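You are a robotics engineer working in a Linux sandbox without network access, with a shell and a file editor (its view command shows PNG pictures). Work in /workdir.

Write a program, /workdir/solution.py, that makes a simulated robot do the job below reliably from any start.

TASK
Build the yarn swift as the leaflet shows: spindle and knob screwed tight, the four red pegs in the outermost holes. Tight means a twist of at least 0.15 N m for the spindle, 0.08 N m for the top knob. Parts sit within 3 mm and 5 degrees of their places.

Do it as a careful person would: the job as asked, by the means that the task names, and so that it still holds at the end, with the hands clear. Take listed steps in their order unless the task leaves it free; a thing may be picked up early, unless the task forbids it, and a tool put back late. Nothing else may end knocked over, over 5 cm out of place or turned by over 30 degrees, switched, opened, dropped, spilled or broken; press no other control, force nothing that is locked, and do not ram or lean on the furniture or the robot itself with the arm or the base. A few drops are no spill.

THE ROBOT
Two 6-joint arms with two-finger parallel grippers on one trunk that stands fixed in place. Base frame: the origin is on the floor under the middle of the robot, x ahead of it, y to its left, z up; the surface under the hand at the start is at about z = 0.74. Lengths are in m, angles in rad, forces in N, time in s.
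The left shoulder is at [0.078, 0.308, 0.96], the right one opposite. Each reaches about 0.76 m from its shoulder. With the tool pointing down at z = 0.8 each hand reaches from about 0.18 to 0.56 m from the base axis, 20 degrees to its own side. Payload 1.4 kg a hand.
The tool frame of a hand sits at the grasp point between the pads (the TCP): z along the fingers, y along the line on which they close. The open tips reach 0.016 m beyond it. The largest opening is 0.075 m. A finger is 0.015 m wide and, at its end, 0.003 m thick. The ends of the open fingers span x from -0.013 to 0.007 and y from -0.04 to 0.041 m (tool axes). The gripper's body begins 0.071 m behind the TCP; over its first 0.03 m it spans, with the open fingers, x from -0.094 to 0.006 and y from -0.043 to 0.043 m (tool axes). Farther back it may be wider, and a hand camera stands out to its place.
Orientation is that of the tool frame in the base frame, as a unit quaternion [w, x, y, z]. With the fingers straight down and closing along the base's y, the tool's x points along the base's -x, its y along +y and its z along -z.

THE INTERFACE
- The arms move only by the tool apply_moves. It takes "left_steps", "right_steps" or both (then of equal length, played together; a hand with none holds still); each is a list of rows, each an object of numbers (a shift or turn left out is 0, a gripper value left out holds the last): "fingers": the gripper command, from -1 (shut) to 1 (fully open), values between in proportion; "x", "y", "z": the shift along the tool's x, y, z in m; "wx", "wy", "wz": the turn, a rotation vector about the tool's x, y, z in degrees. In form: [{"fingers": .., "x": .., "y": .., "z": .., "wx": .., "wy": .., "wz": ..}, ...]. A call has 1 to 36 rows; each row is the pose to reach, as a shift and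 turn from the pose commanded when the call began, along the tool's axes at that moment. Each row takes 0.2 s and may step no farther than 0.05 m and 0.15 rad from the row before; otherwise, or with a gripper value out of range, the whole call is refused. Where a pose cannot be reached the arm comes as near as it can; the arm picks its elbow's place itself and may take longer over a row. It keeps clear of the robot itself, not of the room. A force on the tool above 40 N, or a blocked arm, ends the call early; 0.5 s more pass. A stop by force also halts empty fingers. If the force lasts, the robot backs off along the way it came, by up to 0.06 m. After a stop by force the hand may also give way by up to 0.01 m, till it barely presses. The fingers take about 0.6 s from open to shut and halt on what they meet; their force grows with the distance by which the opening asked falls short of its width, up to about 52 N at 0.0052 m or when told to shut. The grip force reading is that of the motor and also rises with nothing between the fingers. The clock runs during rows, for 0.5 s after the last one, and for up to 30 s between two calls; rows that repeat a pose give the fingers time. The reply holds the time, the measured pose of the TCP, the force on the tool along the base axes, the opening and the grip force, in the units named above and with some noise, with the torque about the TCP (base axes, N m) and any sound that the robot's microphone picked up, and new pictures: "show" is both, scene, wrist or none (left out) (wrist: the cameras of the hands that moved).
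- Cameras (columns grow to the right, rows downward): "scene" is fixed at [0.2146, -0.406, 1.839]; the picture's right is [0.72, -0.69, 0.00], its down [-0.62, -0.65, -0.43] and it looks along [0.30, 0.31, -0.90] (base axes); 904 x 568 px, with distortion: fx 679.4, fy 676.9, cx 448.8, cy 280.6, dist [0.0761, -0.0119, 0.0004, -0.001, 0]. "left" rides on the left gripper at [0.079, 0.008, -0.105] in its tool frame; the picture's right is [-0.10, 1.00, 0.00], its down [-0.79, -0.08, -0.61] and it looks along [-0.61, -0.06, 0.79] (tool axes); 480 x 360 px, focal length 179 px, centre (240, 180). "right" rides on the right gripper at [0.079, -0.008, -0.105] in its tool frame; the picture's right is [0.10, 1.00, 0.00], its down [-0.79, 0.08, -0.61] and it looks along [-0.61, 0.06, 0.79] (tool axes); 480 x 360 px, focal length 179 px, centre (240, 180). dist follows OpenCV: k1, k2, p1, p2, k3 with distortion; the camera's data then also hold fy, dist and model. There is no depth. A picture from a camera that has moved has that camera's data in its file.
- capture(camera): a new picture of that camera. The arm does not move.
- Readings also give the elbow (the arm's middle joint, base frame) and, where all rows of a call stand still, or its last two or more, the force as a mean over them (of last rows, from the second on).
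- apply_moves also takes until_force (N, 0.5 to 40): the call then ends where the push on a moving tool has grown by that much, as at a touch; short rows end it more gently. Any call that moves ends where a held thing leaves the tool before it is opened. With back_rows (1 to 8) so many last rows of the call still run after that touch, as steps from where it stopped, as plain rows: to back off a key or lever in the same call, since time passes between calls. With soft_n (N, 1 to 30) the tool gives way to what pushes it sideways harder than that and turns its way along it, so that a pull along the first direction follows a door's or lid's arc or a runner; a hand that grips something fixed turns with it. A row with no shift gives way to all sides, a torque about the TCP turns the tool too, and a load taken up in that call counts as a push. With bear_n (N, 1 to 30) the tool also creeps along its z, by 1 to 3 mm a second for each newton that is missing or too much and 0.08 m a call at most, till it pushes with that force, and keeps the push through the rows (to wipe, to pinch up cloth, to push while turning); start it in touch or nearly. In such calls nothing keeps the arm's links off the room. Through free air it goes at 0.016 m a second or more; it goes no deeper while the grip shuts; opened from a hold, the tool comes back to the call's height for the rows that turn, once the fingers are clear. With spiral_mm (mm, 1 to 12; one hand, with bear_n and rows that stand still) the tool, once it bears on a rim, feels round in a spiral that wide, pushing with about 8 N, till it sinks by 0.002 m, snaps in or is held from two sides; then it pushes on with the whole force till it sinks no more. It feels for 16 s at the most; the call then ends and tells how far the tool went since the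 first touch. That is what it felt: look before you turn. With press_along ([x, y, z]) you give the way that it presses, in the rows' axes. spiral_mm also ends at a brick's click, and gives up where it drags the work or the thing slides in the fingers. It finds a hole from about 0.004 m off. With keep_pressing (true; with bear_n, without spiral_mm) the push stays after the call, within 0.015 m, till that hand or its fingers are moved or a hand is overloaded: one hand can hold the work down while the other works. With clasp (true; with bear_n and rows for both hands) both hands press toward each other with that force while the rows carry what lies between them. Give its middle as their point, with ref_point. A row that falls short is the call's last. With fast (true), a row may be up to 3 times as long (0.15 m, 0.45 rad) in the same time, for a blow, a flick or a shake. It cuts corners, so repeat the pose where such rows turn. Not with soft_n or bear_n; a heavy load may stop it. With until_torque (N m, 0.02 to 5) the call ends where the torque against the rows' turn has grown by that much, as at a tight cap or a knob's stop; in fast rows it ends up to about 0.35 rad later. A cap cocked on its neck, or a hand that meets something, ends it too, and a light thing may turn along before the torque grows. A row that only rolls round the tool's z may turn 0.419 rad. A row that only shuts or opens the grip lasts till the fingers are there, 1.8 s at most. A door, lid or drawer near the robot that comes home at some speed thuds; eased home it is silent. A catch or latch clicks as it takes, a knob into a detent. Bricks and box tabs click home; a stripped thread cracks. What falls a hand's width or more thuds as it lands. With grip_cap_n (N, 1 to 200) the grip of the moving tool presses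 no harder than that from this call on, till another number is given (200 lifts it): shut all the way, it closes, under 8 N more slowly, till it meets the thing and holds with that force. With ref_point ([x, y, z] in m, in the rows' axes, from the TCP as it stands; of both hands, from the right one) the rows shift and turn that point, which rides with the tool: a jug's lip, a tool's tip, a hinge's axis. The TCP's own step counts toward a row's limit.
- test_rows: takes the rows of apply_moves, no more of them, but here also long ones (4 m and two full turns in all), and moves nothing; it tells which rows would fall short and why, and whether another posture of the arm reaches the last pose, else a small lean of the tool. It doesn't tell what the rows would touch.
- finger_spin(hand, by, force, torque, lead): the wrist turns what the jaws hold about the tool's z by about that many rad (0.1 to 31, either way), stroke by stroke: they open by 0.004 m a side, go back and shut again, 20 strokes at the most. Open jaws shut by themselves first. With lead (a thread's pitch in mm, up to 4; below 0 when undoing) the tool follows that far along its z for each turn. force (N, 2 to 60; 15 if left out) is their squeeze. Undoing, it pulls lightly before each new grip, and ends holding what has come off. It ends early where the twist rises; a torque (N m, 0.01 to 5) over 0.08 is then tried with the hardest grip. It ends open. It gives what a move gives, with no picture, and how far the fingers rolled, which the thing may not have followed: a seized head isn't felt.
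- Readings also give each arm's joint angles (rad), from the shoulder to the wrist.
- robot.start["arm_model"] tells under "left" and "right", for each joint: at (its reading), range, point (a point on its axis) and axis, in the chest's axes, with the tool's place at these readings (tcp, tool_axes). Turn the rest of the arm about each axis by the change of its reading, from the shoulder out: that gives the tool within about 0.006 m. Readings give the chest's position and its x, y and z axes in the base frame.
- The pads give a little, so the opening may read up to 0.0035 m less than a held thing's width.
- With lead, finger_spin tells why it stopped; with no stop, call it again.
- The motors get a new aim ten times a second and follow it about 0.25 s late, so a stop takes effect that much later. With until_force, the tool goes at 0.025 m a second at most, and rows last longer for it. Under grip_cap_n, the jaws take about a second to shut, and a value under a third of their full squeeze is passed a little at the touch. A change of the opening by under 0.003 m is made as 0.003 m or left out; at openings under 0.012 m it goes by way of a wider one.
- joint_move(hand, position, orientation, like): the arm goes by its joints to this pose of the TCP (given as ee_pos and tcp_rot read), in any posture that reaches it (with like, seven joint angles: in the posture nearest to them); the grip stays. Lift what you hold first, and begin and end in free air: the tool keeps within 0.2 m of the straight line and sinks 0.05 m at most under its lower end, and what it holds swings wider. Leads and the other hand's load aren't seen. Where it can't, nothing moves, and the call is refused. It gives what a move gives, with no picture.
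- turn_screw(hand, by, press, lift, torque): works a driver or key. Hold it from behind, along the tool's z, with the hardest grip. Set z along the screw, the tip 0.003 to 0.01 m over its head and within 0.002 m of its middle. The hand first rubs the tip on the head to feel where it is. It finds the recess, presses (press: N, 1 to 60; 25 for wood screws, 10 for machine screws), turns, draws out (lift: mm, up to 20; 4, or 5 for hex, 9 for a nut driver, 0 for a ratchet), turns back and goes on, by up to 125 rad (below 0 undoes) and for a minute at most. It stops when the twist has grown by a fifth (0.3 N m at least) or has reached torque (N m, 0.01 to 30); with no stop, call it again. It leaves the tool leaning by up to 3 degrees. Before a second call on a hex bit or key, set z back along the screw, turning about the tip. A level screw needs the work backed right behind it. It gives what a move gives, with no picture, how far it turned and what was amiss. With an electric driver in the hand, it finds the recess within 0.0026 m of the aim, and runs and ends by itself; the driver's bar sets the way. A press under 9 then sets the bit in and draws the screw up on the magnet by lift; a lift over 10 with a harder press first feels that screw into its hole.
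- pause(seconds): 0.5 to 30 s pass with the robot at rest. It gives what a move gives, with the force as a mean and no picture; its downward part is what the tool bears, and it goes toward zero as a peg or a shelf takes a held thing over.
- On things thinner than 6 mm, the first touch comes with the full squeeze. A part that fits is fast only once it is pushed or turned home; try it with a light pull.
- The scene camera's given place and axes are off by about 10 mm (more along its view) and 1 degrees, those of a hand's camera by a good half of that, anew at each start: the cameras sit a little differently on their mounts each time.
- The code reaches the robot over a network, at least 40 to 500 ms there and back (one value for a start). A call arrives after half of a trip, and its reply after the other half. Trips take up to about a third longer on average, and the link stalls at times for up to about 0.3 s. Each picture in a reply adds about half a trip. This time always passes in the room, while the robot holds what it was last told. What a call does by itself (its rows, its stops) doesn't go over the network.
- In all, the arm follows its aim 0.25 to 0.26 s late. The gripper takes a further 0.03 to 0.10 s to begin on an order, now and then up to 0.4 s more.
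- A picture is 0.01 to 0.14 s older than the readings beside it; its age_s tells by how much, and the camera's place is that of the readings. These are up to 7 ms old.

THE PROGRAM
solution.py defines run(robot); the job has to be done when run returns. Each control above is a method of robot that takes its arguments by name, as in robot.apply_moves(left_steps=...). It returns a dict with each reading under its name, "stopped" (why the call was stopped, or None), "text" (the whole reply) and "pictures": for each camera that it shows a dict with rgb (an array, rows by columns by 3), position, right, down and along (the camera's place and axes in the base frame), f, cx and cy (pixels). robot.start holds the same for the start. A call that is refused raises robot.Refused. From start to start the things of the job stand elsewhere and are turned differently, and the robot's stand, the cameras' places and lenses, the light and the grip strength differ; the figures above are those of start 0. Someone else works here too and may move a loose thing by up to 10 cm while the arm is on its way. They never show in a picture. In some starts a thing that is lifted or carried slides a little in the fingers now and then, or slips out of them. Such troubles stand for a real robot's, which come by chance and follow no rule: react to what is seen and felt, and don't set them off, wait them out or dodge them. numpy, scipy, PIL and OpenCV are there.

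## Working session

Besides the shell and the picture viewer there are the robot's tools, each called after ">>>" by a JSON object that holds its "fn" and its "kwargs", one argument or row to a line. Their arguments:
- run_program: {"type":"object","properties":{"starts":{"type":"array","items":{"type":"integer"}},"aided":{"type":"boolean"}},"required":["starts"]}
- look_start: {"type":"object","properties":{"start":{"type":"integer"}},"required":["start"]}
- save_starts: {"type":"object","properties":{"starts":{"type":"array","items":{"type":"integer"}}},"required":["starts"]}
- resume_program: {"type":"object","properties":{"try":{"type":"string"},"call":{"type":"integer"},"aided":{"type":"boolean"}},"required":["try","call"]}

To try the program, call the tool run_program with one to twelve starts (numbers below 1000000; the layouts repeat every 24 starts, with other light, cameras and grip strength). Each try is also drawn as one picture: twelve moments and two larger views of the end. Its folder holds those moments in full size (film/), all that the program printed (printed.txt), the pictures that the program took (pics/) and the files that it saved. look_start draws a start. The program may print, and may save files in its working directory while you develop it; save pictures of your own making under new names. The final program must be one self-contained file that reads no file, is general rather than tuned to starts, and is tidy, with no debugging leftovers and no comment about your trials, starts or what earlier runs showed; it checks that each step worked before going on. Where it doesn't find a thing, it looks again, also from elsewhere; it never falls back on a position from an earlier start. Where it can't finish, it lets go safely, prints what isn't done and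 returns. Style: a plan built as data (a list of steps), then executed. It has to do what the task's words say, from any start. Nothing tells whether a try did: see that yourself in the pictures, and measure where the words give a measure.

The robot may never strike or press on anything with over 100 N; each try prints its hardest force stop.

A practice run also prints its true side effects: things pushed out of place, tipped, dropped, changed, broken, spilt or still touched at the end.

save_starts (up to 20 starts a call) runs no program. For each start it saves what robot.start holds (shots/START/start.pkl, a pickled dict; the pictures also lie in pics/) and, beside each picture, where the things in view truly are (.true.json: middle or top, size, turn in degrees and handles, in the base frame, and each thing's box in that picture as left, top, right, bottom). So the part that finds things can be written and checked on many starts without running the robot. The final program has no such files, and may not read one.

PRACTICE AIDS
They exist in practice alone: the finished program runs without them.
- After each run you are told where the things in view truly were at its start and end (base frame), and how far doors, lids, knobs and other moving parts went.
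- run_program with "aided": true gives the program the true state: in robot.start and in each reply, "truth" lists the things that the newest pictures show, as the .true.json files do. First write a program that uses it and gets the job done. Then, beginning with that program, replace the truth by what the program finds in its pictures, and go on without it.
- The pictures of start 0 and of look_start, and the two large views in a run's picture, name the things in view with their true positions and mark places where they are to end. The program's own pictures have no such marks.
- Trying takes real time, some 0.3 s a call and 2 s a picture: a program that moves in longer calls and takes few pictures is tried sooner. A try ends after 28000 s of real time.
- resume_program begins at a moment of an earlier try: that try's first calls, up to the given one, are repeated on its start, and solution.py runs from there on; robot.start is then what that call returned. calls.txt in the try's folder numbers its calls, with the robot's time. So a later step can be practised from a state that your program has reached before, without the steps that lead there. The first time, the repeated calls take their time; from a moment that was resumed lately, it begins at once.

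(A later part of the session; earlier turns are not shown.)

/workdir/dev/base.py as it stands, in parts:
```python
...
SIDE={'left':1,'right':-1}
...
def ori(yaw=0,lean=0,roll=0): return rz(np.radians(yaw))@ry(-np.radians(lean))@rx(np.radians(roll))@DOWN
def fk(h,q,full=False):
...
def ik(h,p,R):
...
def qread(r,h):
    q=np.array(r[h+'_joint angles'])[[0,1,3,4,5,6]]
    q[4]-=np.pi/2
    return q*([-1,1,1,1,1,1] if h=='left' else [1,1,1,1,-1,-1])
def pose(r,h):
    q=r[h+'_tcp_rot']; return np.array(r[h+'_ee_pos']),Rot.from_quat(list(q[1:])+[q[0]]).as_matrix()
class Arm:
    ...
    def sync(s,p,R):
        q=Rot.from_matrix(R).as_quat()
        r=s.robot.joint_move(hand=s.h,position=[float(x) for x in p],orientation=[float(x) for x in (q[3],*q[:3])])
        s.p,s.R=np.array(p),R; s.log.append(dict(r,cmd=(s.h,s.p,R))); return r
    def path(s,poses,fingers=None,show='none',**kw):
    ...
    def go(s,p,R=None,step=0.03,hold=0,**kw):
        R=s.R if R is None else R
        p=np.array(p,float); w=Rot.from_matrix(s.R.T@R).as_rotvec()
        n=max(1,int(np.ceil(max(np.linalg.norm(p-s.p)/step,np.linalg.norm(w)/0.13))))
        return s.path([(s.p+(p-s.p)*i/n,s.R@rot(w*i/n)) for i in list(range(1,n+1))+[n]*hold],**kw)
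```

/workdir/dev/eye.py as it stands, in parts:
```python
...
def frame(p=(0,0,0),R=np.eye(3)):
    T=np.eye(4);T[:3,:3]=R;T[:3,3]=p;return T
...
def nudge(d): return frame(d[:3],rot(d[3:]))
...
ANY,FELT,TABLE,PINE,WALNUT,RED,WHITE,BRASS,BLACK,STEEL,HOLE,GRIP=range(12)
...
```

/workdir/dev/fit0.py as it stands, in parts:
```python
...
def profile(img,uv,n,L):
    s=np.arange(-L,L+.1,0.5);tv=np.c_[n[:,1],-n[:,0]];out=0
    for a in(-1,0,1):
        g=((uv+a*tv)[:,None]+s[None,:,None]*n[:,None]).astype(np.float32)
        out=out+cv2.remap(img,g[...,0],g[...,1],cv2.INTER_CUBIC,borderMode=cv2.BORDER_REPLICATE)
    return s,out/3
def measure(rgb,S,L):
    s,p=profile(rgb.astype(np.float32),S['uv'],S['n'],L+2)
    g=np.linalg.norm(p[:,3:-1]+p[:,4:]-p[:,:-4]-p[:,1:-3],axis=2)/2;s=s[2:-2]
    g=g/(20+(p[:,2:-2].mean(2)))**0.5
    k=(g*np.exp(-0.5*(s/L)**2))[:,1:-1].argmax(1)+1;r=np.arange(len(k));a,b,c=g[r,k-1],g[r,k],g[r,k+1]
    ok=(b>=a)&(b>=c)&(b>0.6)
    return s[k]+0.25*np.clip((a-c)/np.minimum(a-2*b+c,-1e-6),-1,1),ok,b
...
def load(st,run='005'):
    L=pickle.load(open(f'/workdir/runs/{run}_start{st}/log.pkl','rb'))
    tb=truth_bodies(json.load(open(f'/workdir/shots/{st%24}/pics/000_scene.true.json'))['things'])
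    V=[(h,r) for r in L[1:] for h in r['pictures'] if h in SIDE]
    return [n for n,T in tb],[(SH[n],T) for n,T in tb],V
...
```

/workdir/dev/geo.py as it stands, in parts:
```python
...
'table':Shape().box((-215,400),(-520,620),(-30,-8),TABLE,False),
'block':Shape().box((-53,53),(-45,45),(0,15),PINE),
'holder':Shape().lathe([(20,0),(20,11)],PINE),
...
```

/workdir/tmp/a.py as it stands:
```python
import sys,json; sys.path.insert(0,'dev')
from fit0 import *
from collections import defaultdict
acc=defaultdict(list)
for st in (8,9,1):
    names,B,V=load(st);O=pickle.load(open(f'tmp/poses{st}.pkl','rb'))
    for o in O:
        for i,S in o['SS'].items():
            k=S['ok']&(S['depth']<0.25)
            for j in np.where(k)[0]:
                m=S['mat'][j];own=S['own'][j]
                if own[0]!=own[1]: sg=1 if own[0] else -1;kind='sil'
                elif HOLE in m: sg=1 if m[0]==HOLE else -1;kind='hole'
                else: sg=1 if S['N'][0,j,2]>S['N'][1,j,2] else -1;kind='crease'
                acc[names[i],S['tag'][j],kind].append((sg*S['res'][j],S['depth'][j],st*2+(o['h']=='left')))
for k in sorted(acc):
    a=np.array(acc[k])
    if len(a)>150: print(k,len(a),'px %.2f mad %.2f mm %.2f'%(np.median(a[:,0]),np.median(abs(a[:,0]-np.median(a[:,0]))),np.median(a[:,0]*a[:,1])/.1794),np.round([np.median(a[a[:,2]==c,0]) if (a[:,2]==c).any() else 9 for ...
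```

```bash
cd /workdir; cat > tmp/errfit.py <<'E'
import sys,json; sys.path.insert(0,'dev')
from fit0 import *
from scipy.optimize import least_squares
np.set_printoptions(precision=1,suppress=True,linewidth=250)
def log(T): return np.r_[T[:3,3],Rot.from_matrix(T[:3,:3]).as_rotvec()]
def grav(h,q):
    p,R,P,A=fk(h,q,True)
    ms=[((P[1]+P[2])/2,1.2,1),((P[2]+P[3])/2,1.0,2),(P[4],0.4,3),(P[5]+0.03*R[:,2],0.4,4),(P[5]+0.1*R[:,2],0.5,5)]
    return np.array([sum(A[j]@np.cross(c-P[j],[0,0,-9.81*m]) for c,m,l in ms if l>=j) for j in range(6)])
def run(model,n):
  for st in (8,9,1):
    O=pickle.load(open(f'tmp/poses{st}.pkl','rb'))
    for h in SIDE:
        D=[o for o in O if o['h']==h and o['med']<0.45 and o['n']>200]
        for o in D:
            o['M']=inv(frame(*fk(h,o['q'])))@o['C0'];o['g']=grav(h,o['q'])
        Mn=D[0]['M']
        def err(x): return np.array([log(inv(o['C'])@frame(*fk(h,o['q']+model(o,x[6:])))@o['M']@nudge(x[:6])) for o in D])
        sol=least_squares(lambda x:np.r_[(err(x)*([1e3]*3+[300]*3)).ravel(),x*10],np.zeros(6+n),loss='soft_l1')
        E=err(sol.x)*1e3
        print(st,h,len(D),'mount',sol.x[:6]*1e3,'par',sol.x[6:]*1e3,'| mad',np.median(abs(E),0)*1.48)
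if __name__=='__main__':
    run(lambda o,x:x,6);print()
    run(lambda o,x:x[:6]+np.r_[0,x[6:10]*o['g'][1:5],0],10)
E
python3 tmp/errfit.py
```

```text
8 left 32 mount [  3.6   9.4   2.    4.4 -29.   18.8] par [ 10.8   9.   -5.9  12.6 -14.3 -13.5] | mad [1.2 2.  1.9 5.1 4.8 4. ]
8 right 35 mount [-11.9  -2.6  -9.5   5.7  69.3 -76.3] par [ -16.2   96.3 -119.3  135.2  -42.9  -29.6] | mad [3.2 7.2 4.6 4.9 8.5 5.1]
9 left 35 mount [ -6.2   3.7   1.7  -7.9  29.7 -46.3] par [ 36.7  50.3 -73.7  96.9 -31.8 -43.3] | mad [4.2 4.3 3.7 5.  5.7 4.2]
9 right 33 mount [  24.9   -3.4   14.    -7.5 -129.6  171.1] par [  2.2  34.8 -62.6  72.9 -15.8 239.8] | mad [1.8 4.1 1.9 3.8 4.3 4.5]
1 left 36 mount [  8.1  -5.4  -3.1  -1.5 -49.7  67.6] par [ -5.3  30.9 -40.6  47.9  45.2  70. ] | mad [2.8 2.4 1.6 4.4 5.9 4.1]
1 right 28 mount [-3.6  2.4 -1.7  3.   9.5 -4.1] par [-17.1  58.9 -70.   88.9 -24.7  10.4] | mad [3.4 2.7 4.1 7.3 6.5 4.6]

8 left 32 mount [  2.2   8.6   2.8   3.2 -22.7   9.2] par [ 10.3   5.5   6.4  15.  -12.9 -24.2   0.4  -3.6  16.3   8. ] | mad [1.2 2.  1.9 5.4 4.5 3.1]
8 right 35 mount [-12.1  -1.   -9.5   6.4  68.4 -78.8] par [ -16.2  120.5 -201.7  129.4  -41.9  -30.8   -3.2   20.6  -14.4    5.3] | mad [3.6 7.  3.6 5.9 7.7 4.6]
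9 left 35 mount [ -6.7   3.5   2.   -8.6  30.3 -48.4] par [ 37.1  63.  -89.8  97.6 -31.5 -46.   -1.6   3.2   8.4  -2.6] | mad [3.4 3.8 3.4 4.9 6.6 4.5]
9 right 33 mount [  22.7   -3.6   13.5   -7.8 -118.6  157.3] par [  2.5  38.6 -68.3  71.3 -16.1 221.7  -0.5   1.5   2.1  -4.4] | mad [1.9 3.6 1.7 5.6 4.5 4.7]
1 left 36 mount [  7.7  -6.   -2.5  -2.4 -48.   65.8] par [ -5.   36.1 -51.8  49.6  45.   67.1  -0.7   1.9   9.3   7.3] | mad [2.4 2.2 1.7 4.3 5.2 4. ]
1 right 28 mount [-3.4  2.3 -1.3 -0.4  6.7 -0.4] par [ -16.4   78.7 -138.9   91.8  -25.3   14.1   -2.6   15.3   -1.4   21. ] | mad [3.1 2.7 3.4 7.4 5.9 4. ]
```

```bash
cd /workdir; cat > tmp/errfit2.py <<'E'
import sys,json; sys.path.insert(0,'dev');sys.path.insert(0,'tmp')
from errfit import *
def data(st,h):
    O=pickle.load(open(f'tmp/poses{st}.pkl','rb'));A=[o for o in O if o['h']==h]
    for i,o in enumerate(A):
        o['M']=inv(frame(*fk(h,o['q'])))@o['C0'];o['g']=grav(h,o['q']);o['dir']=np.sign(o['q']-A[max(i-1,0)]['q'])
    return [o for o in A if o['med']<0.45 and o['n']>200]
def run(pred,n,sd,show=True):
  tot=[]
  for st in (8,9,1):
    for h in SIDE:
        D=data(st,h)
        def err(x): return np.array([log(inv(o['C'])@pred(h,o,x[6:])@o['M']@nudge(x[:6])) for o in D])
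        sol=least_squares(lambda x:np.r_[(err(x)*([1e3]*3+[250]*3)).ravel(),x/np.r_[[.007]*3,[.012]*3,sd]],np.zeros(6+n),loss='soft_l1')
        E=err(sol.x)*1e3;tot.append(np.median(abs(E),0)*1.48)
        if show: print(st,h[0],len(D),'mount',sol.x[:6]*1e3,'par',sol.x[6:]*1e3,'| mad',tot[-1])
  print('mean',np.mean(tot,0))
if __name__=='__main__':
    print('joint+base shift');run(lambda h,o,x:frame(x[6:9])@frame(*fk(h,o['q']+x[:6])),9,[.05]*6+[.03]*3)
    print('joint+base+tool');run(lambda h,o,x:frame(x[6:9],rot(np.r_[x[9:11],0]))@frame(*fk(h,o['q']+x[:6]))@nudge(np.r_[x[11:16],0]),16,[.05]*6+[.03]*10)
    def f(h,o,x):
        p,R=fk(h,o['q']);p2,R2=fk(h,o['q']+x[:6]);return frame(p+(p2-p)*x[9]+x[6:9],R2)
    print('scaled');run(f,10,[.05]*6+[.03]*3+[1])
E
python3 tmp/errfit2.py
```

```text
joint+base shift
8 l 32 mount [  0.2  10.4   1.3   4.  -11.1  -3.9] par [  8.7   4.   -1.7  13.6 -14.3 -40.3   1.5   0.3  -1.7] | mad [1.  1.9 2.  5.1 4.5 4.1]
8 r 35 mount [-1.  -0.9 -7.7  6.2  5.1  1.6] par [ 11.7   6.1  -1.9 109.1 -38.5  44.4  24.4   2.2  -6.2] | mad [1.3 1.9 1.5 6.3 4.2 5.6]
9 l 35 mount [-0.1  6.7 -2.5 -8.6 -1.  -2.3] par [ 11.  -10.4   4.1  79.1 -33.8  34.8  18.7   3.9  -8.1] | mad [0.8 0.9 1.  4.4 5.1 3.3]
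9 r 33 mount [-0.8 -2.1  8.2 -8.1  3.   1.4] par [  0.3  -2.6  -9.8  58.9 -15.9  26.1   9.3   5.2  -5.6] | mad [1.2 1.3 1.1 4.2 4.7 3.9]
1 l 36 mount [-2.5 -4.5 -4.4 -2.2  0.8  2.8] par [-8.3 -2.1 -0.9 42.4 45.1 -9.4  8.8 -3.  -4.5] | mad [1.1 1.1 1.4 4.1 5.6 4.6]
1 r 28 mount [-2.6  5.1 -2.8  2.4  0.2  1.7] par [ -1.   -5.3  -2.7  87.3 -22.7   4.7  16.9   2.5  -8.1] | mad [1.7 1.4 1.4 6.  4.4 5.1]
mean [1.2 1.4 1.4 5.  4.7 4.4]
joint+base+tool
8 l 32 mount [ 0.6  0.2 -0.1  0.2 -2.7  0.8] par [  7.6  13.6  -0.1  13.5 -22.2 -40.1  15.5   4.1  -3.7   3.1 -13.8  -8.5  -2.1  -4.8   8.5   3.4] | mad [0.8 1.9 1.5 6.5 4.8 3.2]
8 r 35 mount [-0.2 -0.  -0.7  1.4  1.7 -1.4] par [ 11.9   9.4   3.9 108.2 -22.2  45.1  41.4  -9.1 -11.3 -10.9 -16.    5.5  -1.2  -5.3  -2.6   4.7] | mad [1.2 1.5 1.2 3.8 3.5 4. ]
9 l 35 mount [ 0.4  0.3  0.  -1.3  0.4 -1.7] par [ 11.2  -2.    6.2  79.  -37.6  34.4  30.4   3.3  -9.2  -0.7 -11.6  -4.2  -1.1  -6.7   2.3  -7. ] | mad [0.7 1.1 0.7 3.5 2.7 2.7]
9 r 33 mount [ 0.1  0.1  0.1 -1.   0.6 -0.4] par [  0.8   4.9  -8.3  59.   -6.5  25.1  21.5  -0.4  -8.5  -5.1 -12.   -4.2  -0.4   6.7  -2.9  -7.8] | mad [1.1 1.2 1.  3.4 5.3 2.4]
1 l 36 mount [-0.1 -0.4 -0.1 -0.4 -0.1  0.8] par [ -7.9   4.3   0.7  42.5  38.7 -10.4  19.7  -1.1  -5.7   1.8 -10.8   5.9  -1.8  -0.6  -2.   -1.7] | mad [1.1 1.2 0.9 4.7 3.6 2.3]
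1 r 28 mount [ 0.3  0.3 -0.  -0.6  0.   0.3] par [ -2.7  16.5  -2.6  89.2 -12.9   5.3  42.6   5.9  -9.9   3.6 -26.1  -2.   -2.7  -5.4  -0.2   2. ] | mad [1.8 1.8 1.6 6.  3.5 4.6]
mean [1.1 1.5 1.2 4.7 3.9 3.2]
scaled
8 l 32 mount [  0.2  10.4   1.3   4.  -11.2  -3.9] par [   8.7    4.    -1.7   13.6  -14.3  -40.3    1.6    0.3   -1.7 1004.5] | mad [1.  1.9 2.  5.1 4.4 4.1]
8 r 35 mount [-0.8 -0.4 -7.9  6.3  5.1  1.5] par [  12.1   11.3   -7.9  109.6  -38.2   43.9   25.5    2.9   -6.4 1112.1] | mad [1.2 2.  1.6 6.2 4.  5.5]
9 l 35 mount [ 0.2  7.  -2.7 -8.3 -0.9 -2.6] par [  11.2   -3.5   -2.5   78.4  -33.6   34.3   19.6    3.5   -8.  1157. ] | mad [0.7 1.  1.  4.4 4.8 3.5]
9 r 33 mount [-0.4 -0.9  7.6 -7.6  2.6  1.1] par [   1.5    3.   -13.    55.9  -15.2   25.    11.3    6.4   -6.6 1395. ] | mad [0.9 1.1 1.1 4.1 4.7 4.5]
1 l 36 mount [-2.5 -4.3 -4.4 -2.2  0.8  2.9] par [  -8.7   -0.9   -2.    42.4   45.    -9.     9.    -3.2   -4.5 1058.6] | mad [1.2 1.1 1.2 4.2 5.6 4.7]
1 r 28 mount [-2.7  5.5 -2.5  2.5  0.   1.8] par [  -0.6    2.4   -6.5   82.9  -22.6    4.5   18.7    4.4   -6.8 1244.4] | mad [1.6 1.6 1.6 6.  4.2 5.3]
mean [1.1 1.5 1.4 5.  4.6 4.6]
```

```bash
cd /workdir; python3 - <<'E'
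s=open('dev/fit0.py').read()
s=s.replace("""    s,p=profile(rgb.astype(np.float32),S['uv'],S['n'],L+2)
""","""    s,p=profile((rgb.astype(np.float32)/255)**GAMMA*255,S['uv'],S['n'],L+2)
""").replace("g=g/(20+(p[:,2:-2].mean(2)))**0.5","g=g/(3+(p.mean((1,2))[:,None]))**0.6").replace("(b>0.6)","(b>0.35)").replace("def measure","GAMMA=2.0\ndef measure")
open('dev/fit0.py','w').write(s)
s=open('dev/geo.py').read()
s=s.replace("(0,15),PINE","(0,12),PINE")
open('dev/geo.py','w').write(s)
E
cd dev; export OMP_NUM_THREADS=1; (python3 fit0.py 8 & python3 fit0.py 9 1; wait) |head -2; cd ..;  python3 tmp/a.py | sed 's/np.str_//' | awk '{ for(i=1;i<=NF;i++) if($i=="px" && $(i-1)>600) print }'
cat > tmp/b.py <<'E'
import sys,json; sys.path.insert(0,'dev');sys.path.insert(0,'tmp')
from errfit2 import *
b=[.05]*6+[.03]*3
print('joint+base shift');run(lambda h,o,x:frame(x[6:9])@frame(*fk(h,o['q']+x[:6])),9,b,False)
print('grav');run(lambda h,o,x:frame(x[6:9])@frame(*fk(h,o['q']+x[:6]+np.r_[0,x[9:14]*o['g'][1:]])),14,b+[.01,.01,.03,.05,.1])
print('dir');run(lambda h,o,x:frame(x[6:9])@frame(*fk(h,o['q']+x[:6]+x[9:15]*o['dir'])),15,b+[.01]*6)
print('sign grav');run(lambda h,o,x:frame(x[6:9])@frame(*fk(h,o['q']+x[:6]+np.r_[0,0,0,x[9:12]*np.tanh(o['g'][3:]/[.1,.05,.01])])),12,b+[.02]*3)
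print('gain');run(lambda h,o,x:frame(x[6:9])@frame(*fk(h,o['q']+x[:6]+x[9:15]*(o['q']-[0,1,1,1,0,0]))),15,b+[.03]*6)
E
python3 tmp/b.py
```

```text
8 [0.14 0.13 0.16 0.16 0.14 0.13 0.13 0.14 0.13 0.39 0.14 0.12 0.13 0.11 0.16 0.27 0.11 0.1  0.12 0.15 0.13 0.11 0.13 0.1  0.09 0.08 0.14 0.15 0.14 0.13 0.13 0.12 0.14 0.14 0.12 0.17 0.18 0.13 0.13
 0.16 0.15 0.18 0.2  0.17 0.37 0.12 0.17 0.16 0.15 0.18 0.16 0.14 0.28 0.15 0.15 0.16 0.13 0.2  0.15 0.13 0.18 0.13 0.16 0.12 0.14 0.15 0.13 0.17 0.11 0.13 0.23 0.16]
('brass washer', ('rim 13.5 3'), 'sil') 800 px -0.35 mad 0.34 mm -0.36 [-0.1  9.  -0.3 -0.4 -0.5 -0.4]
('cross foot', ('along 20'), 'crease') 753 px 0.02 mad 0.14 mm 0.02 [ 0.   0.3  0.   9.  -0.2  9. ]
('cross foot', ('along 20'), 'sil') 1114 px -0.08 mad 0.28 mm -0.09 [-0.1  9.  -0.   9.   0.   9. ]
('lower arm', ('across 210.0 18'), 'sil') 634 px 0.11 mad 0.09 mm 0.12 [0.1 0.1 0.1 0.1 0.1 0.1]
('lower arm', ('along 0'), 'sil') 3103 px -0.14 mad 0.13 mm -0.14 [-0.2 -0.1 -0.1 -0.1 -0.1 -0.2]
('lower arm', ('along 18'), 'crease') 3262 px 0.12 mad 0.07 mm 0.12 [0.1 0.1 0.1 0.1 0.1 0.1]
('lower arm', ('along 18'), 'sil') 7235 px 0.09 mad 0.08 mm 0.10 [0.1 0.1 0.1 0.1 0.1 0.1]
('lower arm', ('hole 120 18'), 'hole') 871 px 0.03 mad 0.10 mm 0.04 [-0.  -0.  -0.   0.1  0.   0.1]
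('lower arm', ('hole 155 18'), 'hole') 926 px 0.03 mad 0.11 mm 0.03 [ 0.  -0.  -0.   0.1 -0.   0.1]
('lower arm', ('hole 190 18'), 'hole') 933 px 0.05 mad 0.12 mm 0.05 [ 0.  -0.   0.   0.1  0.   0.1]
('skein peg', ('limb 6.5 20.0'), 'sil') 1547 px 0.36 mad 0.27 mm 0.42 [0.3 0.3 0.2 0.4 0.3 0.4]
('studded foot', ('along 0'), 'sil') 2611 px -0.39 mad 0.14 mm -0.44 [-0.4 -0.4 -0.4 -0.4 -0.5 -0.4]
('studded foot', ('along 20'), 'crease') 2678 px 0.05 mad 0.10 mm 0.06 [0.  0.1 0.1 0.1 0.1 0.1]
('studded foot', ('along 20'), 'sil') 2754 px -0.11 mad 0.14 mm -0.13 [-0.1 -0.  -0.1 -0.2 -0.1 -0.1]
('upper arm', ('across 210.0 18'), 'sil') 709 px 0.13 mad 0.07 mm 0.13 [0.1 0.2 0.1 0.1 0.1 0.2]
('upper arm', ('along 0'), 'sil') 4094 px -0.13 mad 0.18 mm -0.14 [-0.2 -0.1 -0.1 -0.3 -0.1 -0.1]
('upper arm', ('along 18'), 'crease') 4201 px 0.11 mad 0.07 mm 0.12 [0.1 0.1 0.1 0.1 0.1 0.1]
('upper arm', ('along 18'), 'sil') 9918 px 0.11 mad 0.07 mm 0.12 [0.1 0.1 0.1 0.1 0.1 0.1]
('upper arm', ('hole 0 18'), 'hole') 642 px -0.04 mad 0.10 mm -0.04 [-0.  -0.1 -0.1  0.  -0.1 -0. ]
('upper arm', ('hole 120 18'), 'hole') 1065 px 0.04 mad 0.10 mm 0.04 [ 0.  -0.  -0.   0.1  0.   0.1]
('upper arm', ('hole 155 18'), 'hole') 1165 px 0.05 mad 0.11 mm 0.05 [ 0.  -0.  -0.   0.1  0.   0.1]
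('upper arm', ('hole 190 18'), 'hole') 1160 px 0.06 mad 0.11 mm 0.06 [ 0.1  0.  -0.   0.1  0.   0.1]
('work board', ('across 180 -8'), 'sil') 1265 px -0.10 mad 0.18 mm -0.10 [-0.  -0.1 -0.1 -0.2 -0.1 -0.1]
('work board', ('across 180 0'), 'sil') 7045 px -0.14 mad 0.25 mm -0.16 [-0.2 -0.1 -0.2 -0.1 -0.2 -0.1]
('work board', ('along 0'), 'sil') 1711 px -0.04 mad 0.15 mm -0.05 [-0.1 -0.  -0.3 -0.  -0.   0. ]
joint+base shift
mean [1.  1.  1.2 4.5 5.2 3.8]
grav
8 l 33 mount [  0.7  10.5   2.6   4.  -12.2  -4.9] par [  7.2  -9.7  13.1  18.8 -13.3 -39.1   2.9  -0.1  -3.2   1.   -3.2  13.3   3.8   0. ] | mad [0.7 0.7 1.  3.8 4.3 2.6]
8 r 35 mount [-1.1 -1.9 -6.4  5.5  4.1  0.8] par [ 10.8  -4.7 -32.6 112.3 -37.2  44.4  25.7   2.9  -6.4   0.7   7.8   4.7  18.4   0. ] | mad [1.1 1.5 1.  5.1 3.2 5.1]
9 l 35 mount [-0.1  6.  -1.7 -8.8 -1.4 -2.9] par [ 10.3 -18.2   5.2  80.3 -33.5  35.2  19.3   4.1  -8.    0.8  -0.5  12.6  -5.5   0. ] | mad [0.7 0.8 0.8 4.8 3.9 2.8]
9 r 34 mount [-0.8 -2.1  9.3 -7.1  2.9  1. ] par [ -1.  -10.6  -5.7  57.5 -14.6  27.6   9.4   5.4  -5.1   0.9  -0.6   8.7  -7.1   0. ] | mad [0.6 0.9 1.2 4.2 4.5 3.7]
1 l 36 mount [-2.5 -6.  -2.8 -4.1  1.3  2.9] par [ -9.8 -16.8   5.9  42.3  44.3  -8.8  10.3  -3.1  -3.4   1.2  -0.7  13.3  15.6   0. ] | mad [1.1 0.6 1.  2.4 4.8 3.7]
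1 r 30 mount [-2.5  3.7 -0.9 -0.3  0.5  1.8] par [ -0.  -17.4   1.3  93.5 -22.4   3.9  19.5   2.6  -7.8   0.8  -0.6  11.9   5.6   0. ] | mad [1.3 1.1 1.3 5.8 4.8 4. ]
mean [0.9 0.9 1.1 4.4 4.2 3.7]
dir
8 l 33 mount [  0.8  10.7   2.2   4.5 -11.5  -4.1] par [  6.6   3.8  -3.9  16.6 -14.3 -39.3   1.6   0.3  -2.1  -3.    0.8   0.2   0.1   0.1  -1.6] | mad [0.6 0.8 0.8 2.6 2.5 2.3]
8 r 35 mount [-1.1 -1.3 -7.3  6.4  3.7  0.8] par [  9.8   2.3  -5.7 116.8 -37.2  46.4  24.5   3.   -8.3  -2.6  -0.6  -2.9  -2.4  -1.5  -0.5] | mad [1.  1.  1.3 5.8 3.4 4.1]
9 l 35 mount [-0.   6.4 -2.3 -9.  -0.7 -2.6] par [ 10.4  -5.2  -1.9  79.9 -34.1  35.1  17.9   4.7  -7.5  -2.8  -0.2  -1.   -1.9  -1.3  -0.7] | mad [0.4 0.7 0.6 4.3 2.3 4.1]
9 r 34 mount [-0.9 -1.2  8.2 -7.   3.4  1.6] par [ -0.7   3.1 -13.5  57.2 -15.1  27.2   8.2   4.5  -5.6  -2.9  -0.4   0.5  -0.6   1.   -0.6] | mad [0.9 0.8 0.7 4.6 2.9 3.3]
1 l 36 mount [-2.4 -4.4 -4.6 -2.6  1.4  2.8] par [-11.4  -1.1  -0.6  41.1  44.5  -7.4   9.2  -2.1  -4.4  -3.    0.2  -0.2  -1.2  -1.2  -0.8] | mad [0.7 0.7 0.7 3.3 3.7 3.8]
1 r 30 mount [-2.6  3.9 -1.6  1.3 -0.5  1.1] par [  0.3  -4.4  -5.8  91.8 -21.6   4.3  18.1   1.9  -7.1  -3.1  -0.9  -1.7  -2.3  -0.   -0.8] | mad [1.2 0.7 0.6 6.2 2.8 3.6]
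mean [0.8 0.8 0.8 4.5 2.9 3.5]
sign grav
8 l 33 mount [  0.7  10.3   2.6   3.8 -11.6  -4.6] par [  7.6   3.2   1.3  11.  -13.7 -39.4   2.1   0.2  -0.6   3.5   1.    0. ] | mad [0.6 0.9 1.3 4.3 4.2 2.1]
8 r 35 mount [-0.9 -2.  -6.4  4.8  3.9  0.8] par [ 10.2   2.7  -3.9 115.7 -37.2  45.3  25.2   2.8  -6.8   4.4   2.6   0. ] | mad [1.  1.5 1.4 4.7 3.6 6. ]
9 l 35 mount [-0.2  5.8 -1.6 -9.  -1.6 -2.9] par [ 10.8  -8.6   5.   75.5 -33.5  35.   18.9   4.2  -6.1   4.4  -0.8   0. ] | mad [0.7 0.8 0.8 4.1 3.2 2.5]
9 r 34 mount [-0.8 -2.3  9.4 -7.9  3.2  1.3] par [ -1.4  -0.1 -10.4  56.  -15.1  27.9   8.8   5.2  -4.3   3.7  -0.8   0. ] | mad [0.7 1.1 1.2 5.3 4.3 3.8]
1 l 36 mount [-2.6 -6.  -2.9 -3.7  1.4  3.1] par [-8.5 -1.9  3.6 36.3 44.1 -9.9  9.3 -3.1 -1.4  4.6  1.9  0. ] | mad [1.  0.7 1.1 2.1 4.2 3. ]
1 r 30 mount [-2.5  3.8 -0.9 -0.9  0.5  1.8] par [ -0.1  -7.3   2.1  87.2 -22.3   3.9  19.1   2.4  -5.9   3.9   1.1   0. ] | mad [1.3 1.  1.3 5.  4.  4.1]
mean [0.9 1.  1.2 4.2 3.9 3.6]
gain
8 l 33 mount [  0.7  11.3   1.8   4.6 -12.2  -4.7] par [  5.   -1.5   4.1  18.1 -13.7 -39.1   2.8  -0.1  -3.6  -5.    1.1  -5.7 -12.2  -1.4  -1.5] | mad [0.7 0.7 1.1 2.9 2.9 3. ]
8 r 35 mount [-0.9 -1.  -7.3  5.5  4.4  1.1] par [ 10.4  -9.3  18.7 111.6 -37.5  45.1  26.7   3.6  -7.9   0.1  -7.  -16.8 -19.3  -9.8  -1.3] | mad [1.1 1.4 1.1 4.3 3.4 4.9]
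9 l 35 mount [-0.1  6.7 -2.5 -8.4 -1.4 -3.1] par [  7.4 -11.3   5.5  82.8 -33.3  35.5  18.8   4.4  -8.9  -5.7  -2.2  -8.8 -16.3   4.2  -0.3] | mad [0.6 0.9 0.7 5.2 2.5 3.7]
9 r 34 mount [-0.9 -0.7  7.9 -6.6  3.1  1.2] par [  3.5  -1.6  -5.1  57.  -14.7  26.9   9.2   4.9  -6.7  -8.3   1.3  -5.2 -10.    5.9  -1.2] | mad [0.7 0.7 0.8 4.2 4.1 4.6]
1 l 36 mount [-2.5 -5.5 -3.3 -3.6  1.4  2.8] par [-13.   -4.7   1.1  47.8  44.6  -8.2   9.7  -2.8  -4.9  -5.4   2.9  -5.6 -18.1  -9.1  -0.8] | mad [1.  0.7 0.7 2.5 4.3 4.2]
1 r 30 mount [-2.7  4.6 -1.7 -0.7  0.5  2. ] par [  5.2 -11.5   1.2  96.7 -22.6   3.5  18.6   2.   -9.6  -9.1  -3.9 -10.2 -17.6  -5.    0.3] | mad [1.  0.7 1.  4.9 3.9 4. ]
mean [0.9 0.9 0.9 4.  3.5 4.1]Exception ignored on flushing sys.stdout:
BrokenPipeError: [Errno 32] Broken pipe
```

```bash
cd /workdir
cat > solution.py <<'E'
import sys; sys.path.insert(0,'/workdir/dev')
from base import *
np.set_printoptions(precision=1,suppress=True,linewidth=250)
def run(robot):
    LOG=[dict(robot.start)]
    h='right';a=Arm(robot,h,LOG)
    p=np.array([0.46,-0.08,0.86]);R=ori(25,15);a.sync(p,R);q=ik(h,p,R)
    def rep(tag,r):
        pm,Rm=pose(r,h);print(tag,r['time'],'pos',(pm-p)*1e3,'cmd',(a.p-p)*1e3,'qerr',(qread(r,h)-ik(h,a.p,a.R))*1e3,r[h+'_force'])
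    rep('sync',LOG[-1])
    for i in range(3): rep('zero',a.go(p,R))
    for i in range(2): rep('pause',robot.pause(seconds=2))
    for i in range(6): rep('tiny',a.go(p+[0,0.00005*(i+1),0],R)); rep('   pause',robot.pause(seconds=0.5))
    for i in range(6): rep('hold3',a.go(p+[0,0.0003+0.0005*(i+1),0],R,hold=3))
    for i in range(8): rep('down',a.go(p+[0,0,-0.002*(i+1)],R))
    amp=np.array([6,22,14,12,12,12])*1e-3
    for k in range(5):
        a.go(p+np.random.uniform(-.02,.02,3),R)
        a.go(p,R);rep('plain',LOG[-1])
        rep('dither',a.path([fk(h,q+amp*(1-i/16)*(-1)**(i//2)) for i in range(17)]))
    for k in range(4):
        a.go(p+[0,0,0.02],R);rep('slow',a.go(p,R,step=0.0007))
    print(robot.test_rows(right_steps=[dict(z=0.01)])['text'])
    pickle.dump(LOG,open('log.pkl','wb'))
E
```

```text
(no output)
```

>>> {"fn": "run_program", "kwargs": {
  "starts": [8]
}}

```text
start 8: the program ran to its end; ended at 97 s after 56 calls; force stops 0; side effects: none; picture: runs/006_start8/film.png
truly, at the start (base frame, m): studded foot middle [0.485, 0.0, 0.763], turned -90.0 degrees; cross foot middle [0.475, -0.335, 0.758], turned 0.0 degrees; wooden collar middle [0.555, -0.152, 0.768], turned -46.0 degrees; bearing ring middle [0.55, -0.265, 0.752], turned -90.0 degrees; lower arm middle [0.278, 0.0, 0.757], turned -90.0 degrees; upper arm middle [0.338, 0.0, 0.757], turned -90.0 degrees; brass washer middle [0.305, -0.27, 0.758], turned -90.0 degrees; skein peg middle [0.56, 0.325, 0.796], turned -90.0 degrees; skein peg middle [0.49, 0.325, 0.796], turned -90.0 degrees; skein peg middle [0.56, 0.27, 0.796], turned -90.0 degrees; skein peg middle [0.49, 0.27, 0.796], turned -90.0 degrees; spindle middle [0.56, 0.19, 0.788], turned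 -90.0 degrees; top knob middle [0.45, -0.255, 0.757], turned -90.0 degrees; tea towel middle [0.402, 0.501, 0.76], its own corners [[0.445, 0.488, 0.741], [0.481, 0.608, 0.742], [0.404, 0.588, 0.742], [0.287, 0.444, 0.741]], 24% lying open; work board middle [0.43, 0.0, 0.752], turned -90.0 degrees; swift leaflet middle [0.737, -0.325, 0.873], turned -90.0 degrees
truly, at the end (base frame, m): studded foot middle [0.485, 0.0, 0.763], turned -90.0 degrees; cross foot middle [0.475, -0.335, 0.758], turned 0.0 degrees; wooden collar middle [0.555, -0.152, 0.768], turned -46.0 degrees; bearing ring middle [0.55, -0.265, 0.752], turned -90.0 degrees; lower arm middle [0.278, 0.0, 0.757], turned -90.0 degrees; upper arm middle [0.338, 0.0, 0.757], turned -90.0 degrees; brass washer middle [0.305, -0.27, 0.758], turned -90.0 degrees; skein peg middle [0.56, 0.325, 0.796], turned -90.0 degrees; skein peg middle [0.49, 0.325, 0.796], turned -90.0 degrees; skein peg middle [0.56, 0.27, 0.796], turned -90.0 degrees; skein peg middle [0.49, 0.27, 0.796], turned -90.0 degrees; spindle middle [0.56, 0.19, 0.788], turned -90.0 degrees; top knob middle [0.45, -0.255, 0.757], turned -90.0 degrees; work board middle [0.43, 0.0, 0.752], turned -90.0 degrees; tea towel middle [0.402, 0.501, 0.76], its own corners [[0.445, 0.488, 0.741], [0.481, 0.608, 0.742], [0.404, 0.588, 0.742], [0.287, 0.444, 0.741]], 24% lying open; swift leaflet middle [0.737, -0.325, 0.873], turned -90.0 degrees
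0. ] qerr [ -2.3 -11.5   9.8  -5.8   4.4  -0.5] [-5.1, -3.6, -0.1]
hold3 30.6 pos [-0.5  2.6  1.9] cmd [0.  3.3 0. ] qerr [ -1.2 -10.5  11.5  -6.5   4.7   0.4] [-3.7, -2.2, 0.4]
down 31.5 pos [0.7 1.9 2. ] cmd [ 0.  0. -2.] qerr [ 1.1 -5.7 -4.6  1.1  3.  -5.7] [0.2, 0.9, 1.0]
down 32.4 pos [1.  1.5 1. ] cmd [ 0.  0. -4.] qerr [ 0.1 -7.8 -7.4  4.8  3.  -5.7] [0.2, 0.2, 1.1]
down 33.3 pos [ 0.5  1.4 -0.9] cmd [ 0.  0. -6.] qerr [ 1.1 -8.8 -5.   6.5  3.  -5.7] [-0.5, 0.3, 2.2]
down 34.2 pos [ 1.2  1.9 -1.2] cmd [ 0.  0. -8.] qerr [  0.1 -11.   -9.6   7.2   3.   -5.7] [0.2, 0.2, 1.6]
down 35.0 pos [ 1.2  1.9 -2.2] cmd [  0.   0. -10.] qerr [  1.1 -11.1 -11.1  10.9   3.   -5.7] [-0.9, -0.2, 0.9]
down 35.9 pos [ 0.5  1.6 -5.5] cmd [  0.   0. -12.] qerr [  1.1 -13.3  -2.5   6.5   3.   -5.7] [0.2, 0.0, 2.3]
down 36.8 pos [ 0.4  1.6 -6.5] cmd [  0.   0. -14.] qerr [  1.1 -15.6  -3.9   6.1   3.   -5.7] [0.7, 0.9, 1.2]
down 37.7 pos [ 1.   1.9 -9.1] cmd [  0.   0. -16.] qerr [  1.1 -12.9  -6.1   7.7   3.   -5.7] [-2.7, -1.3, 1.7]
plain 39.7 pos [-1.4 -3.1 -7.8] cmd [0. 0. 0.] qerr [-5.9 22.2 -8.8 10.3  1.   3.3] [7.8, 3.8, -0.8]
dither 43.8 pos [-0.7 -0.8 -3.4] cmd [ 0. -0. -0.] qerr [ 0.1  8.2  0.2 -1.7 -2.  -0.7] [3.9, 1.7, -0.2]
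plain 45.6 pos [ -1.8  -4.1 -10.5] cmd [0. 0. 0.] qerr [-5.9 22.2  4.2  1.3  1.   5.3] [6.9, 2.9, -1.4]
dither 49.6 pos [-0.8 -0.4 -1.3] cmd [ 0. -0. -0.] qerr [0.1 3.2 0.2 3.3 0.  1.3] [-1.4, -1.3, -0.7]
plain 51.4 pos [-1.2  3.  -6.8] cmd [0. 0. 0.] qerr [  7.1  22.2 -11.8   3.3   0.   -3.7] [4.3, 2.9, -1.3]
dither 55.5 pos [-0.1 -0.3  0.6] cmd [ 0. -0. -0.] qerr [ 0.1  1.2 -2.8  5.3  0.  -1.7] [-0.9, -0.5, -0.6]
plain 57.3 pos [-2.2 -0.5 -3.7] cmd [0. 0. 0.] qerr [ 1.1  1.2 12.2 -5.7 -2.  -3.7] [-4.6, -2.2, -1.1]
dither 61.4 pos [ 0.3 -0.5 -0.9] cmd [ 0. -0. -0.] qerr [ 0.1  3.2 -1.8  0.3  0.   3.3] [1.8, 1.5, 0.4]
plain 63.2 pos [0.1 0.1 0.7] cmd [0. 0. 0.] qerr [  0.1  -9.8  12.2 -12.7   0.   -0.7] [-3.5, -1.5, 0.0]
dither 67.3 pos [-0.5 -0.2  0.3] cmd [ 0. -0. -0.] qerr [ 0.1 -2.8  2.2  0.3 -2.  -1.7] [-0.3, 0.2, 0.9]
slow 74.6 pos [0.6 1.  2.6] cmd [0. 0. 0.] qerr [ 1.1 -2.8 -8.8  6.3 -2.  -1.7] [3.9, 2.4, 1.1]
slow 82.0 pos [1.1 0.4 3.6] cmd [0. 0. 0.] qerr [  0.1  -2.8 -11.8  10.3   0.   -1.7] [0.6, 0.5, 0.6]
slow 89.4 pos [1.4 0.5 3.9] cmd [0. 0. 0.] qerr [  0.1  -2.8 -11.8   8.3   0.   -1.7] [1.0, 0.7, 1.2]
slow 96.8 pos [ 0.  -0.1  1.9] cmd [0. 0. 0.] qerr [ 0.1 -2.8 -4.8  6.3  0.  -1.7] [-2.5, -1.2, 0.0]
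every row is in reach
```

```bash
cd /workdir; head -25 runs/006_start8/printed.txt
```

```text
sync 1.2 pos [-0.6 -0.1 -0.9] cmd [0. 0. 0.] qerr [ -1.9  -7.8  16.2 -15.7   1.   -5.7] [-4.5, -2.9, -1.0]
zero 2.0 pos [-0.7  0.8 -0.4] cmd [0. 0. 0.] qerr [  1.1  -7.8  14.2 -12.7   3.   -5.7] [-2.4, -1.7, -0.4]
zero 2.9 pos [-0.7  0.8 -0.4] cmd [0. 0. 0.] qerr [  1.1  -7.8  14.2 -12.7   3.   -5.7] [-2.7, -2.0, -0.7]
zero 3.9 pos [-0.7  0.9 -0.4] cmd [0. 0. 0.] qerr [  1.1  -7.8  14.2 -12.7   3.   -5.7] [-3.7, -1.6, -1.5]
pause 6.5 pos [-0.5  0.9 -0.2] cmd [0. 0. 0.] qerr [  1.1  -7.8  12.2 -12.7   3.   -5.7] [-3.1, -2.2, -1.1]
pause 9.2 pos [-0.4  1.  -0.2] cmd [0. 0. 0.] qerr [  1.1  -7.8  12.2 -12.7   3.   -5.7] [-3.8, -0.9, -1.2]
tiny 10.1 pos [-0.4  1.  -0.1] cmd [0. 0. 0.] qerr [  1.   -7.9  12.3 -12.8   3.   -5.6] [-2.3, -2.0, -0.8]
   pause 11.3 pos [-0.3  1.  -0.1] cmd [0. 0. 0.] qerr [  1.   -7.9  12.3 -12.8   3.   -5.6] [-2.6, -1.1, -0.6]
tiny 12.2 pos [-0.3  1.  -0.1] cmd [0.  0.1 0. ] qerr [  0.9  -8.   12.5 -12.9   1.1  -5.5] [-3.2, -1.6, -0.8]
   pause 13.3 pos [-0.3  1.   0. ] cmd [0.  0.1 0. ] qerr [  0.9  -8.   12.5 -12.9   1.1  -5.5] [-2.6, -0.8, -0.5]
tiny 14.2 pos [-0.2  1.1  0. ] cmd [0.  0.1 0. ] qerr [  0.8  -6.1  11.7 -12.9   1.1  -5.4] [-2.9, -2.3, 0.2]
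   pause 15.4 pos [-0.2  1.1  0. ] cmd [0.  0.1 0. ] qerr [  0.8  -6.1  11.7 -12.9   1.1  -5.4] [-1.8, -1.5, 0.5]
tiny 16.4 pos [-0.2  1.   0.2] cmd [0.  0.2 0. ] qerr [  0.7  -6.2  11.8 -13.    1.1  -5.3] [-2.2, -0.7, -0.9]
   pause 17.5 pos [-0.2  1.   0.2] cmd [0.  0.2 0. ] qerr [  0.7  -6.2  11.8 -13.    1.1  -5.3] [-2.6, -1.4, -1.3]
tiny 18.4 pos [-0.2  1.   0.2] cmd [0.  0.3 0. ] qerr [  0.6  -6.3  12.  -13.1   1.1  -5.2] [-2.2, -1.4, -0.9]
   pause 19.6 pos [-0.1  1.   0.3] cmd [0.  0.3 0. ] qerr [  0.6  -6.3  12.  -13.1   1.1  -5.2] [-2.2, -1.4, -0.3]
tiny 20.5 pos [-0.1  1.   0.3] cmd [0.  0.3 0. ] qerr [  0.5  -6.4  12.2 -13.2   1.2  -5.1] [-2.0, -2.1, -0.5]
   pause 21.7 pos [-0.1  1.   0.3] cmd [0.  0.3 0. ] qerr [  0.5  -6.4  12.2 -13.2   1.2  -5.1] [-2.1, -1.3, -1.8]
hold3 23.2 pos [0.  1.1 0.3] cmd [0.  0.8 0. ] qerr [ -0.5  -7.4  13.9 -13.9   1.4  -4.2] [-1.5, -1.6, 0.2]
hold3 24.6 pos [-0.2  1.2  1.5] cmd [0.  1.3 0. ] qerr [-1.4 -8.4  9.6 -7.6  1.7 -3.3] [-3.5, -1.8, -0.7]
hold3 26.1 pos [-0.4  2.1  1.5] cmd [0.  1.8 0. ] qerr [-0.4 -9.4 10.3 -8.3  1.9 -2.3] [-3.0, -2.2, -0.4]
hold3 27.6 pos [-0.5  2.3  1.5] cmd [0.  2.3 0. ] qerr [ -1.3 -10.4  12.1  -9.1   2.2  -1.4] [-2.2, -1.6, -0.4]
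hold3 29.1 pos [-0.3  2.2  2.4] cmd [0.  2.8 0. ] qerr [ -2.3 -11.5   9.8  -5.8   4.4  -0.5] [-5.1, -3.6, -0.1]
hold3 30.6 pos [-0.5  2.6  1.9] cmd [0.  3.3 0. ] qerr [ -1.2 -10.5  11.5  -6.5   4.7   0.4] [-3.7, -2.2, 0.4]
down 31.5 pos [0.7 1.9 2. ] cmd [ 0.  0. -2.] qerr [ 1.1 -5.7 -4.6  1.1  3.  -5.7] [0.2, 0.9, 1.0]
```

```bash
cd /workdir
cat > solution.py <<'E'
import sys; sys.path.insert(0,'/workdir/dev')
from base import *
def run(robot):
    LOG=[dict(robot.start)]
    A={h:Arm(robot,h,LOG) for h in SIDE};L,R=A['left'],A['right']
    R.sync([0.33,-0.2,0.93],ori(30,20));L.sync([0.33,0.2,0.93],ori(-30,20))
    for p,o in [([.50,.17,.84],(0,35)),([.53,.17,.82],(10,40)),([.52,.19,.83],(-20,45)),([.47,.22,.83],(20,45)),([.45,.26,.83],(10,45)),([.45,.29,.85],(-10,40)),([.40,.2,.87],(-40,30)),([.47,.03,.82],(-40,40)),([.40,.15,.90],(-40,30))]:
        L.go(p,ori(*o),show='wrist',hold=1)
    for p,o in [([.44,-.25,.82],(10,40)),([.46,-.245,.81],(20,35)),([.36,-.27,.86],(20,20)),([.31,-.27,.81],(30,30)),([.33,-.25,.81],(60,35)),([.45,-.2,.86],(20,30)),([.52,-.17,.83],(20,40)),([.42,-.1,.87],(0,10))]:
        R.go(p,ori(*o),show='wrist',hold=1)
    for pl,ol,pr,orr,f in [([.42,0.0,.84],(-70,35),[.42,-.09,.83],(0,0),1),([.42,0.0,.84],(-70,35),[.42,-.09,.83],(0,0),-1),([.44,0.02,.85],(-50,35),[.45,-.07,.83],(30,20),0),([.42,0.05,.85],(-50,35),[.45,-.07,.83],(30,20),0)]:
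        L.go(pl,ori(*ol));R.go(pr,ori(*orr),fingers=f,hold=3)
        for h in SIDE:
            c=robot.capture(camera=h);r=dict(LOG[-1]);r['pictures']=c['pictures'];LOG.append(r)
    print(c.keys())
    R.go([0.33,-0.25,0.93],ori(30,20),fingers=1)
    L.go([0.485,0.045,0.86],ori(-90,10),fingers=1)
    L.go([0.485,0.045,0.770],ori(-90,10),hold=2,show='wrist')
    r=L.go(L.p,fingers=-1,hold=3,show='wrist');print(r['text'])
    r=L.go([0.485,0.045,0.82],hold=2,show='both');print(r['text'])
    L.go([0.46,0.10,0.82],ori(-45,10),hold=2,show='both')
    L.go([0.46,0.10,0.768],hold=2,show='both')
    L.go(L.p,fingers=1,hold=3)
    L.go([0.42,0.14,0.88],show='both')
    pickle.dump(LOG,open('log.pkl','wb'))
E
```

```text
(no output)
```

>>> {"fn": "run_program", "kwargs": {
  "starts": [8],
  "aided": true
}}

```text
start 8: the program ran to its end; ended at 68 s after 44 calls; force stops 0; side effects: none; picture: runs/007_start8/film.png
truly, at the start (base frame, m): studded foot middle [0.485, 0.0, 0.763], turned -90.0 degrees; cross foot middle [0.475, -0.335, 0.758], turned 0.0 degrees; wooden collar middle [0.555, -0.152, 0.768], turned -46.0 degrees; bearing ring middle [0.55, -0.265, 0.752], turned -90.0 degrees; lower arm middle [0.278, 0.0, 0.757], turned -90.0 degrees; upper arm middle [0.338, 0.0, 0.757], turned -90.0 degrees; brass washer middle [0.305, -0.27, 0.758], turned -90.0 degrees; skein peg middle [0.56, 0.325, 0.796], turned -90.0 degrees; skein peg middle [0.49, 0.325, 0.796], turned -90.0 degrees; skein peg middle [0.56, 0.27, 0.796], turned -90.0 degrees; skein peg middle [0.49, 0.27, 0.796], turned -90.0 degrees; spindle middle [0.56, 0.19, 0.788], turned -90.0 degrees; top knob middle [0.45, -0.255, 0.757], turned -90.0 degrees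; tea towel middle [0.402, 0.501, 0.76], its own corners [[0.445, 0.488, 0.741], [0.481, 0.608, 0.742], [0.404, 0.588, 0.742], [0.287, 0.444, 0.741]], 24% lying open; work board middle [0.43, 0.0, 0.752], turned -90.0 degrees; swift leaflet middle [0.737, -0.325, 0.873], turned -90.0 degrees
truly, at the end (base frame, m): studded foot middle [0.494, 0.063, 0.763], turned -47.0 degrees; cross foot middle [0.475, -0.335, 0.758], turned 0.0 degrees; wooden collar middle [0.555, -0.152, 0.768], turned -46.0 degrees; bearing ring middle [0.55, -0.265, 0.752], turned -90.0 degrees; lower arm middle [0.278, 0.0, 0.757], turned -90.0 degrees; upper arm middle [0.338, 0.0, 0.757], turned -90.0 degrees; brass washer middle [0.305, -0.27, 0.758], turned -90.0 degrees; skein peg middle [0.49, 0.325, 0.796], turned -90.0 degrees; skein peg middle [0.56, 0.27, 0.796], turned -90.0 degrees; skein peg middle [0.485, 0.275, 0.796], turned -90.0 degrees; spindle middle [0.56, 0.19, 0.788], turned -90.0 degrees; top knob middle [0.45, -0.255, 0.757], turned -90.0 degrees; work board middle [0.43, 0.0, 0.752], turned -90.0 degrees; tea towel middle [0.402, 0.501, 0.76], its own corners [[0.445, 0.488, 0.741], [0.481, 0.608, 0.742], [0.404, 0.588, 0.742], [0.287, 0.444, 0.741]], 24% lying open; swift leaflet middle [0.737, -0.325, 0.873], turned -90.0 degrees
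dict_keys(['stopped', 'text', 'taken', 'truth', 'pictures'])
time: 57.2
left_ee_pos: [0.4859, 0.0446, 0.7768]
left_tcp_rot: [0.067, 0.702, 0.706, -0.063]
left_force: [1.0, 0.3, 2.7]
left_mean force: [-0.47, 0.35, 1.69]
left_wrist_torque: [-0.02, -0.01, 0.05]
left_gripper_width: 0.0394
left_gripper_force: 50.0
left_joint angles: [0.562, 1.07, 0.0, 1.002, 0.967, 1.421, -0.995]
left_elbow: [0.273, 0.1662, 1.087]
right_ee_pos: [0.3326, -0.2485, 0.9286]
right_tcp_rot: [0.169, -0.254, 0.951, 0.042]
right_force: [2.1, 0.5, 0.9]
right_mean force: [2.17, 0.75, 0.95]
right_wrist_torque: [0.0, -0.03, 0.02]
right_gripper_width: 0.0749
right_gripper_force: 0.1
right_joint angles: [0.171, -0.106, 0.0, 2.128, 0.791, 1.459, -0.332]
right_elbow: [0.0521, -0.301, 1.2221]
left joints allow a turn about the tool's z of: [1.047, -3.142]
chest position: [0.0001, -0.0002, 0.9599]
chest axes: [[1.0, 0.0, 0.0], [0.0, 1.0, 0.0], [0.0, 0.0, 1.0]]
time: 58.7
left_ee_pos: [0.4788, 0.0498, 0.8029]
left_tcp_rot: [0.043, 0.702, 0.708, -0.068]
left_force: [0.6, -0.3, -2.9]
left_mean force: [0.7, 0.03, -3.18]
left_wrist_torque: [0.06, -0.01, 0.06]
left_gripper_width: 0.0394
left_gripper_force: 50.2
left_joint angles: [0.562, 1.054, 0.0, 0.927, 1.105, 1.419, -0.997]
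left_elbow: [0.2712, 0.167, 1.09]
right_ee_pos: [0.3326, -0.2485, 0.9286]
right_tcp_rot: [0.169, -0.254, 0.951, 0.042]
right_force: [2.5, 1.9, 0.5]
right_mean force: [2.1, 0.89, 1.05]
right_wrist_torque: [-0.04, -0.02, -0.04]
right_gripper_width: 0.0749
right_gripper_force: 0.0
right_joint angles: [0.171, -0.106, 0.0, 2.128, 0.791, 1.459, -0.332]
right_elbow: [0.0521, -0.301, 1.2221]
left joints allow a turn about the tool's z of: [1.047, -3.142]
chest position: [0.0001, -0.0002, 0.9599]
chest axes: [[1.0, 0.0, 0.0], [0.0, 1.0, 0.0], [0.0, 0.0, 1.0]]
```

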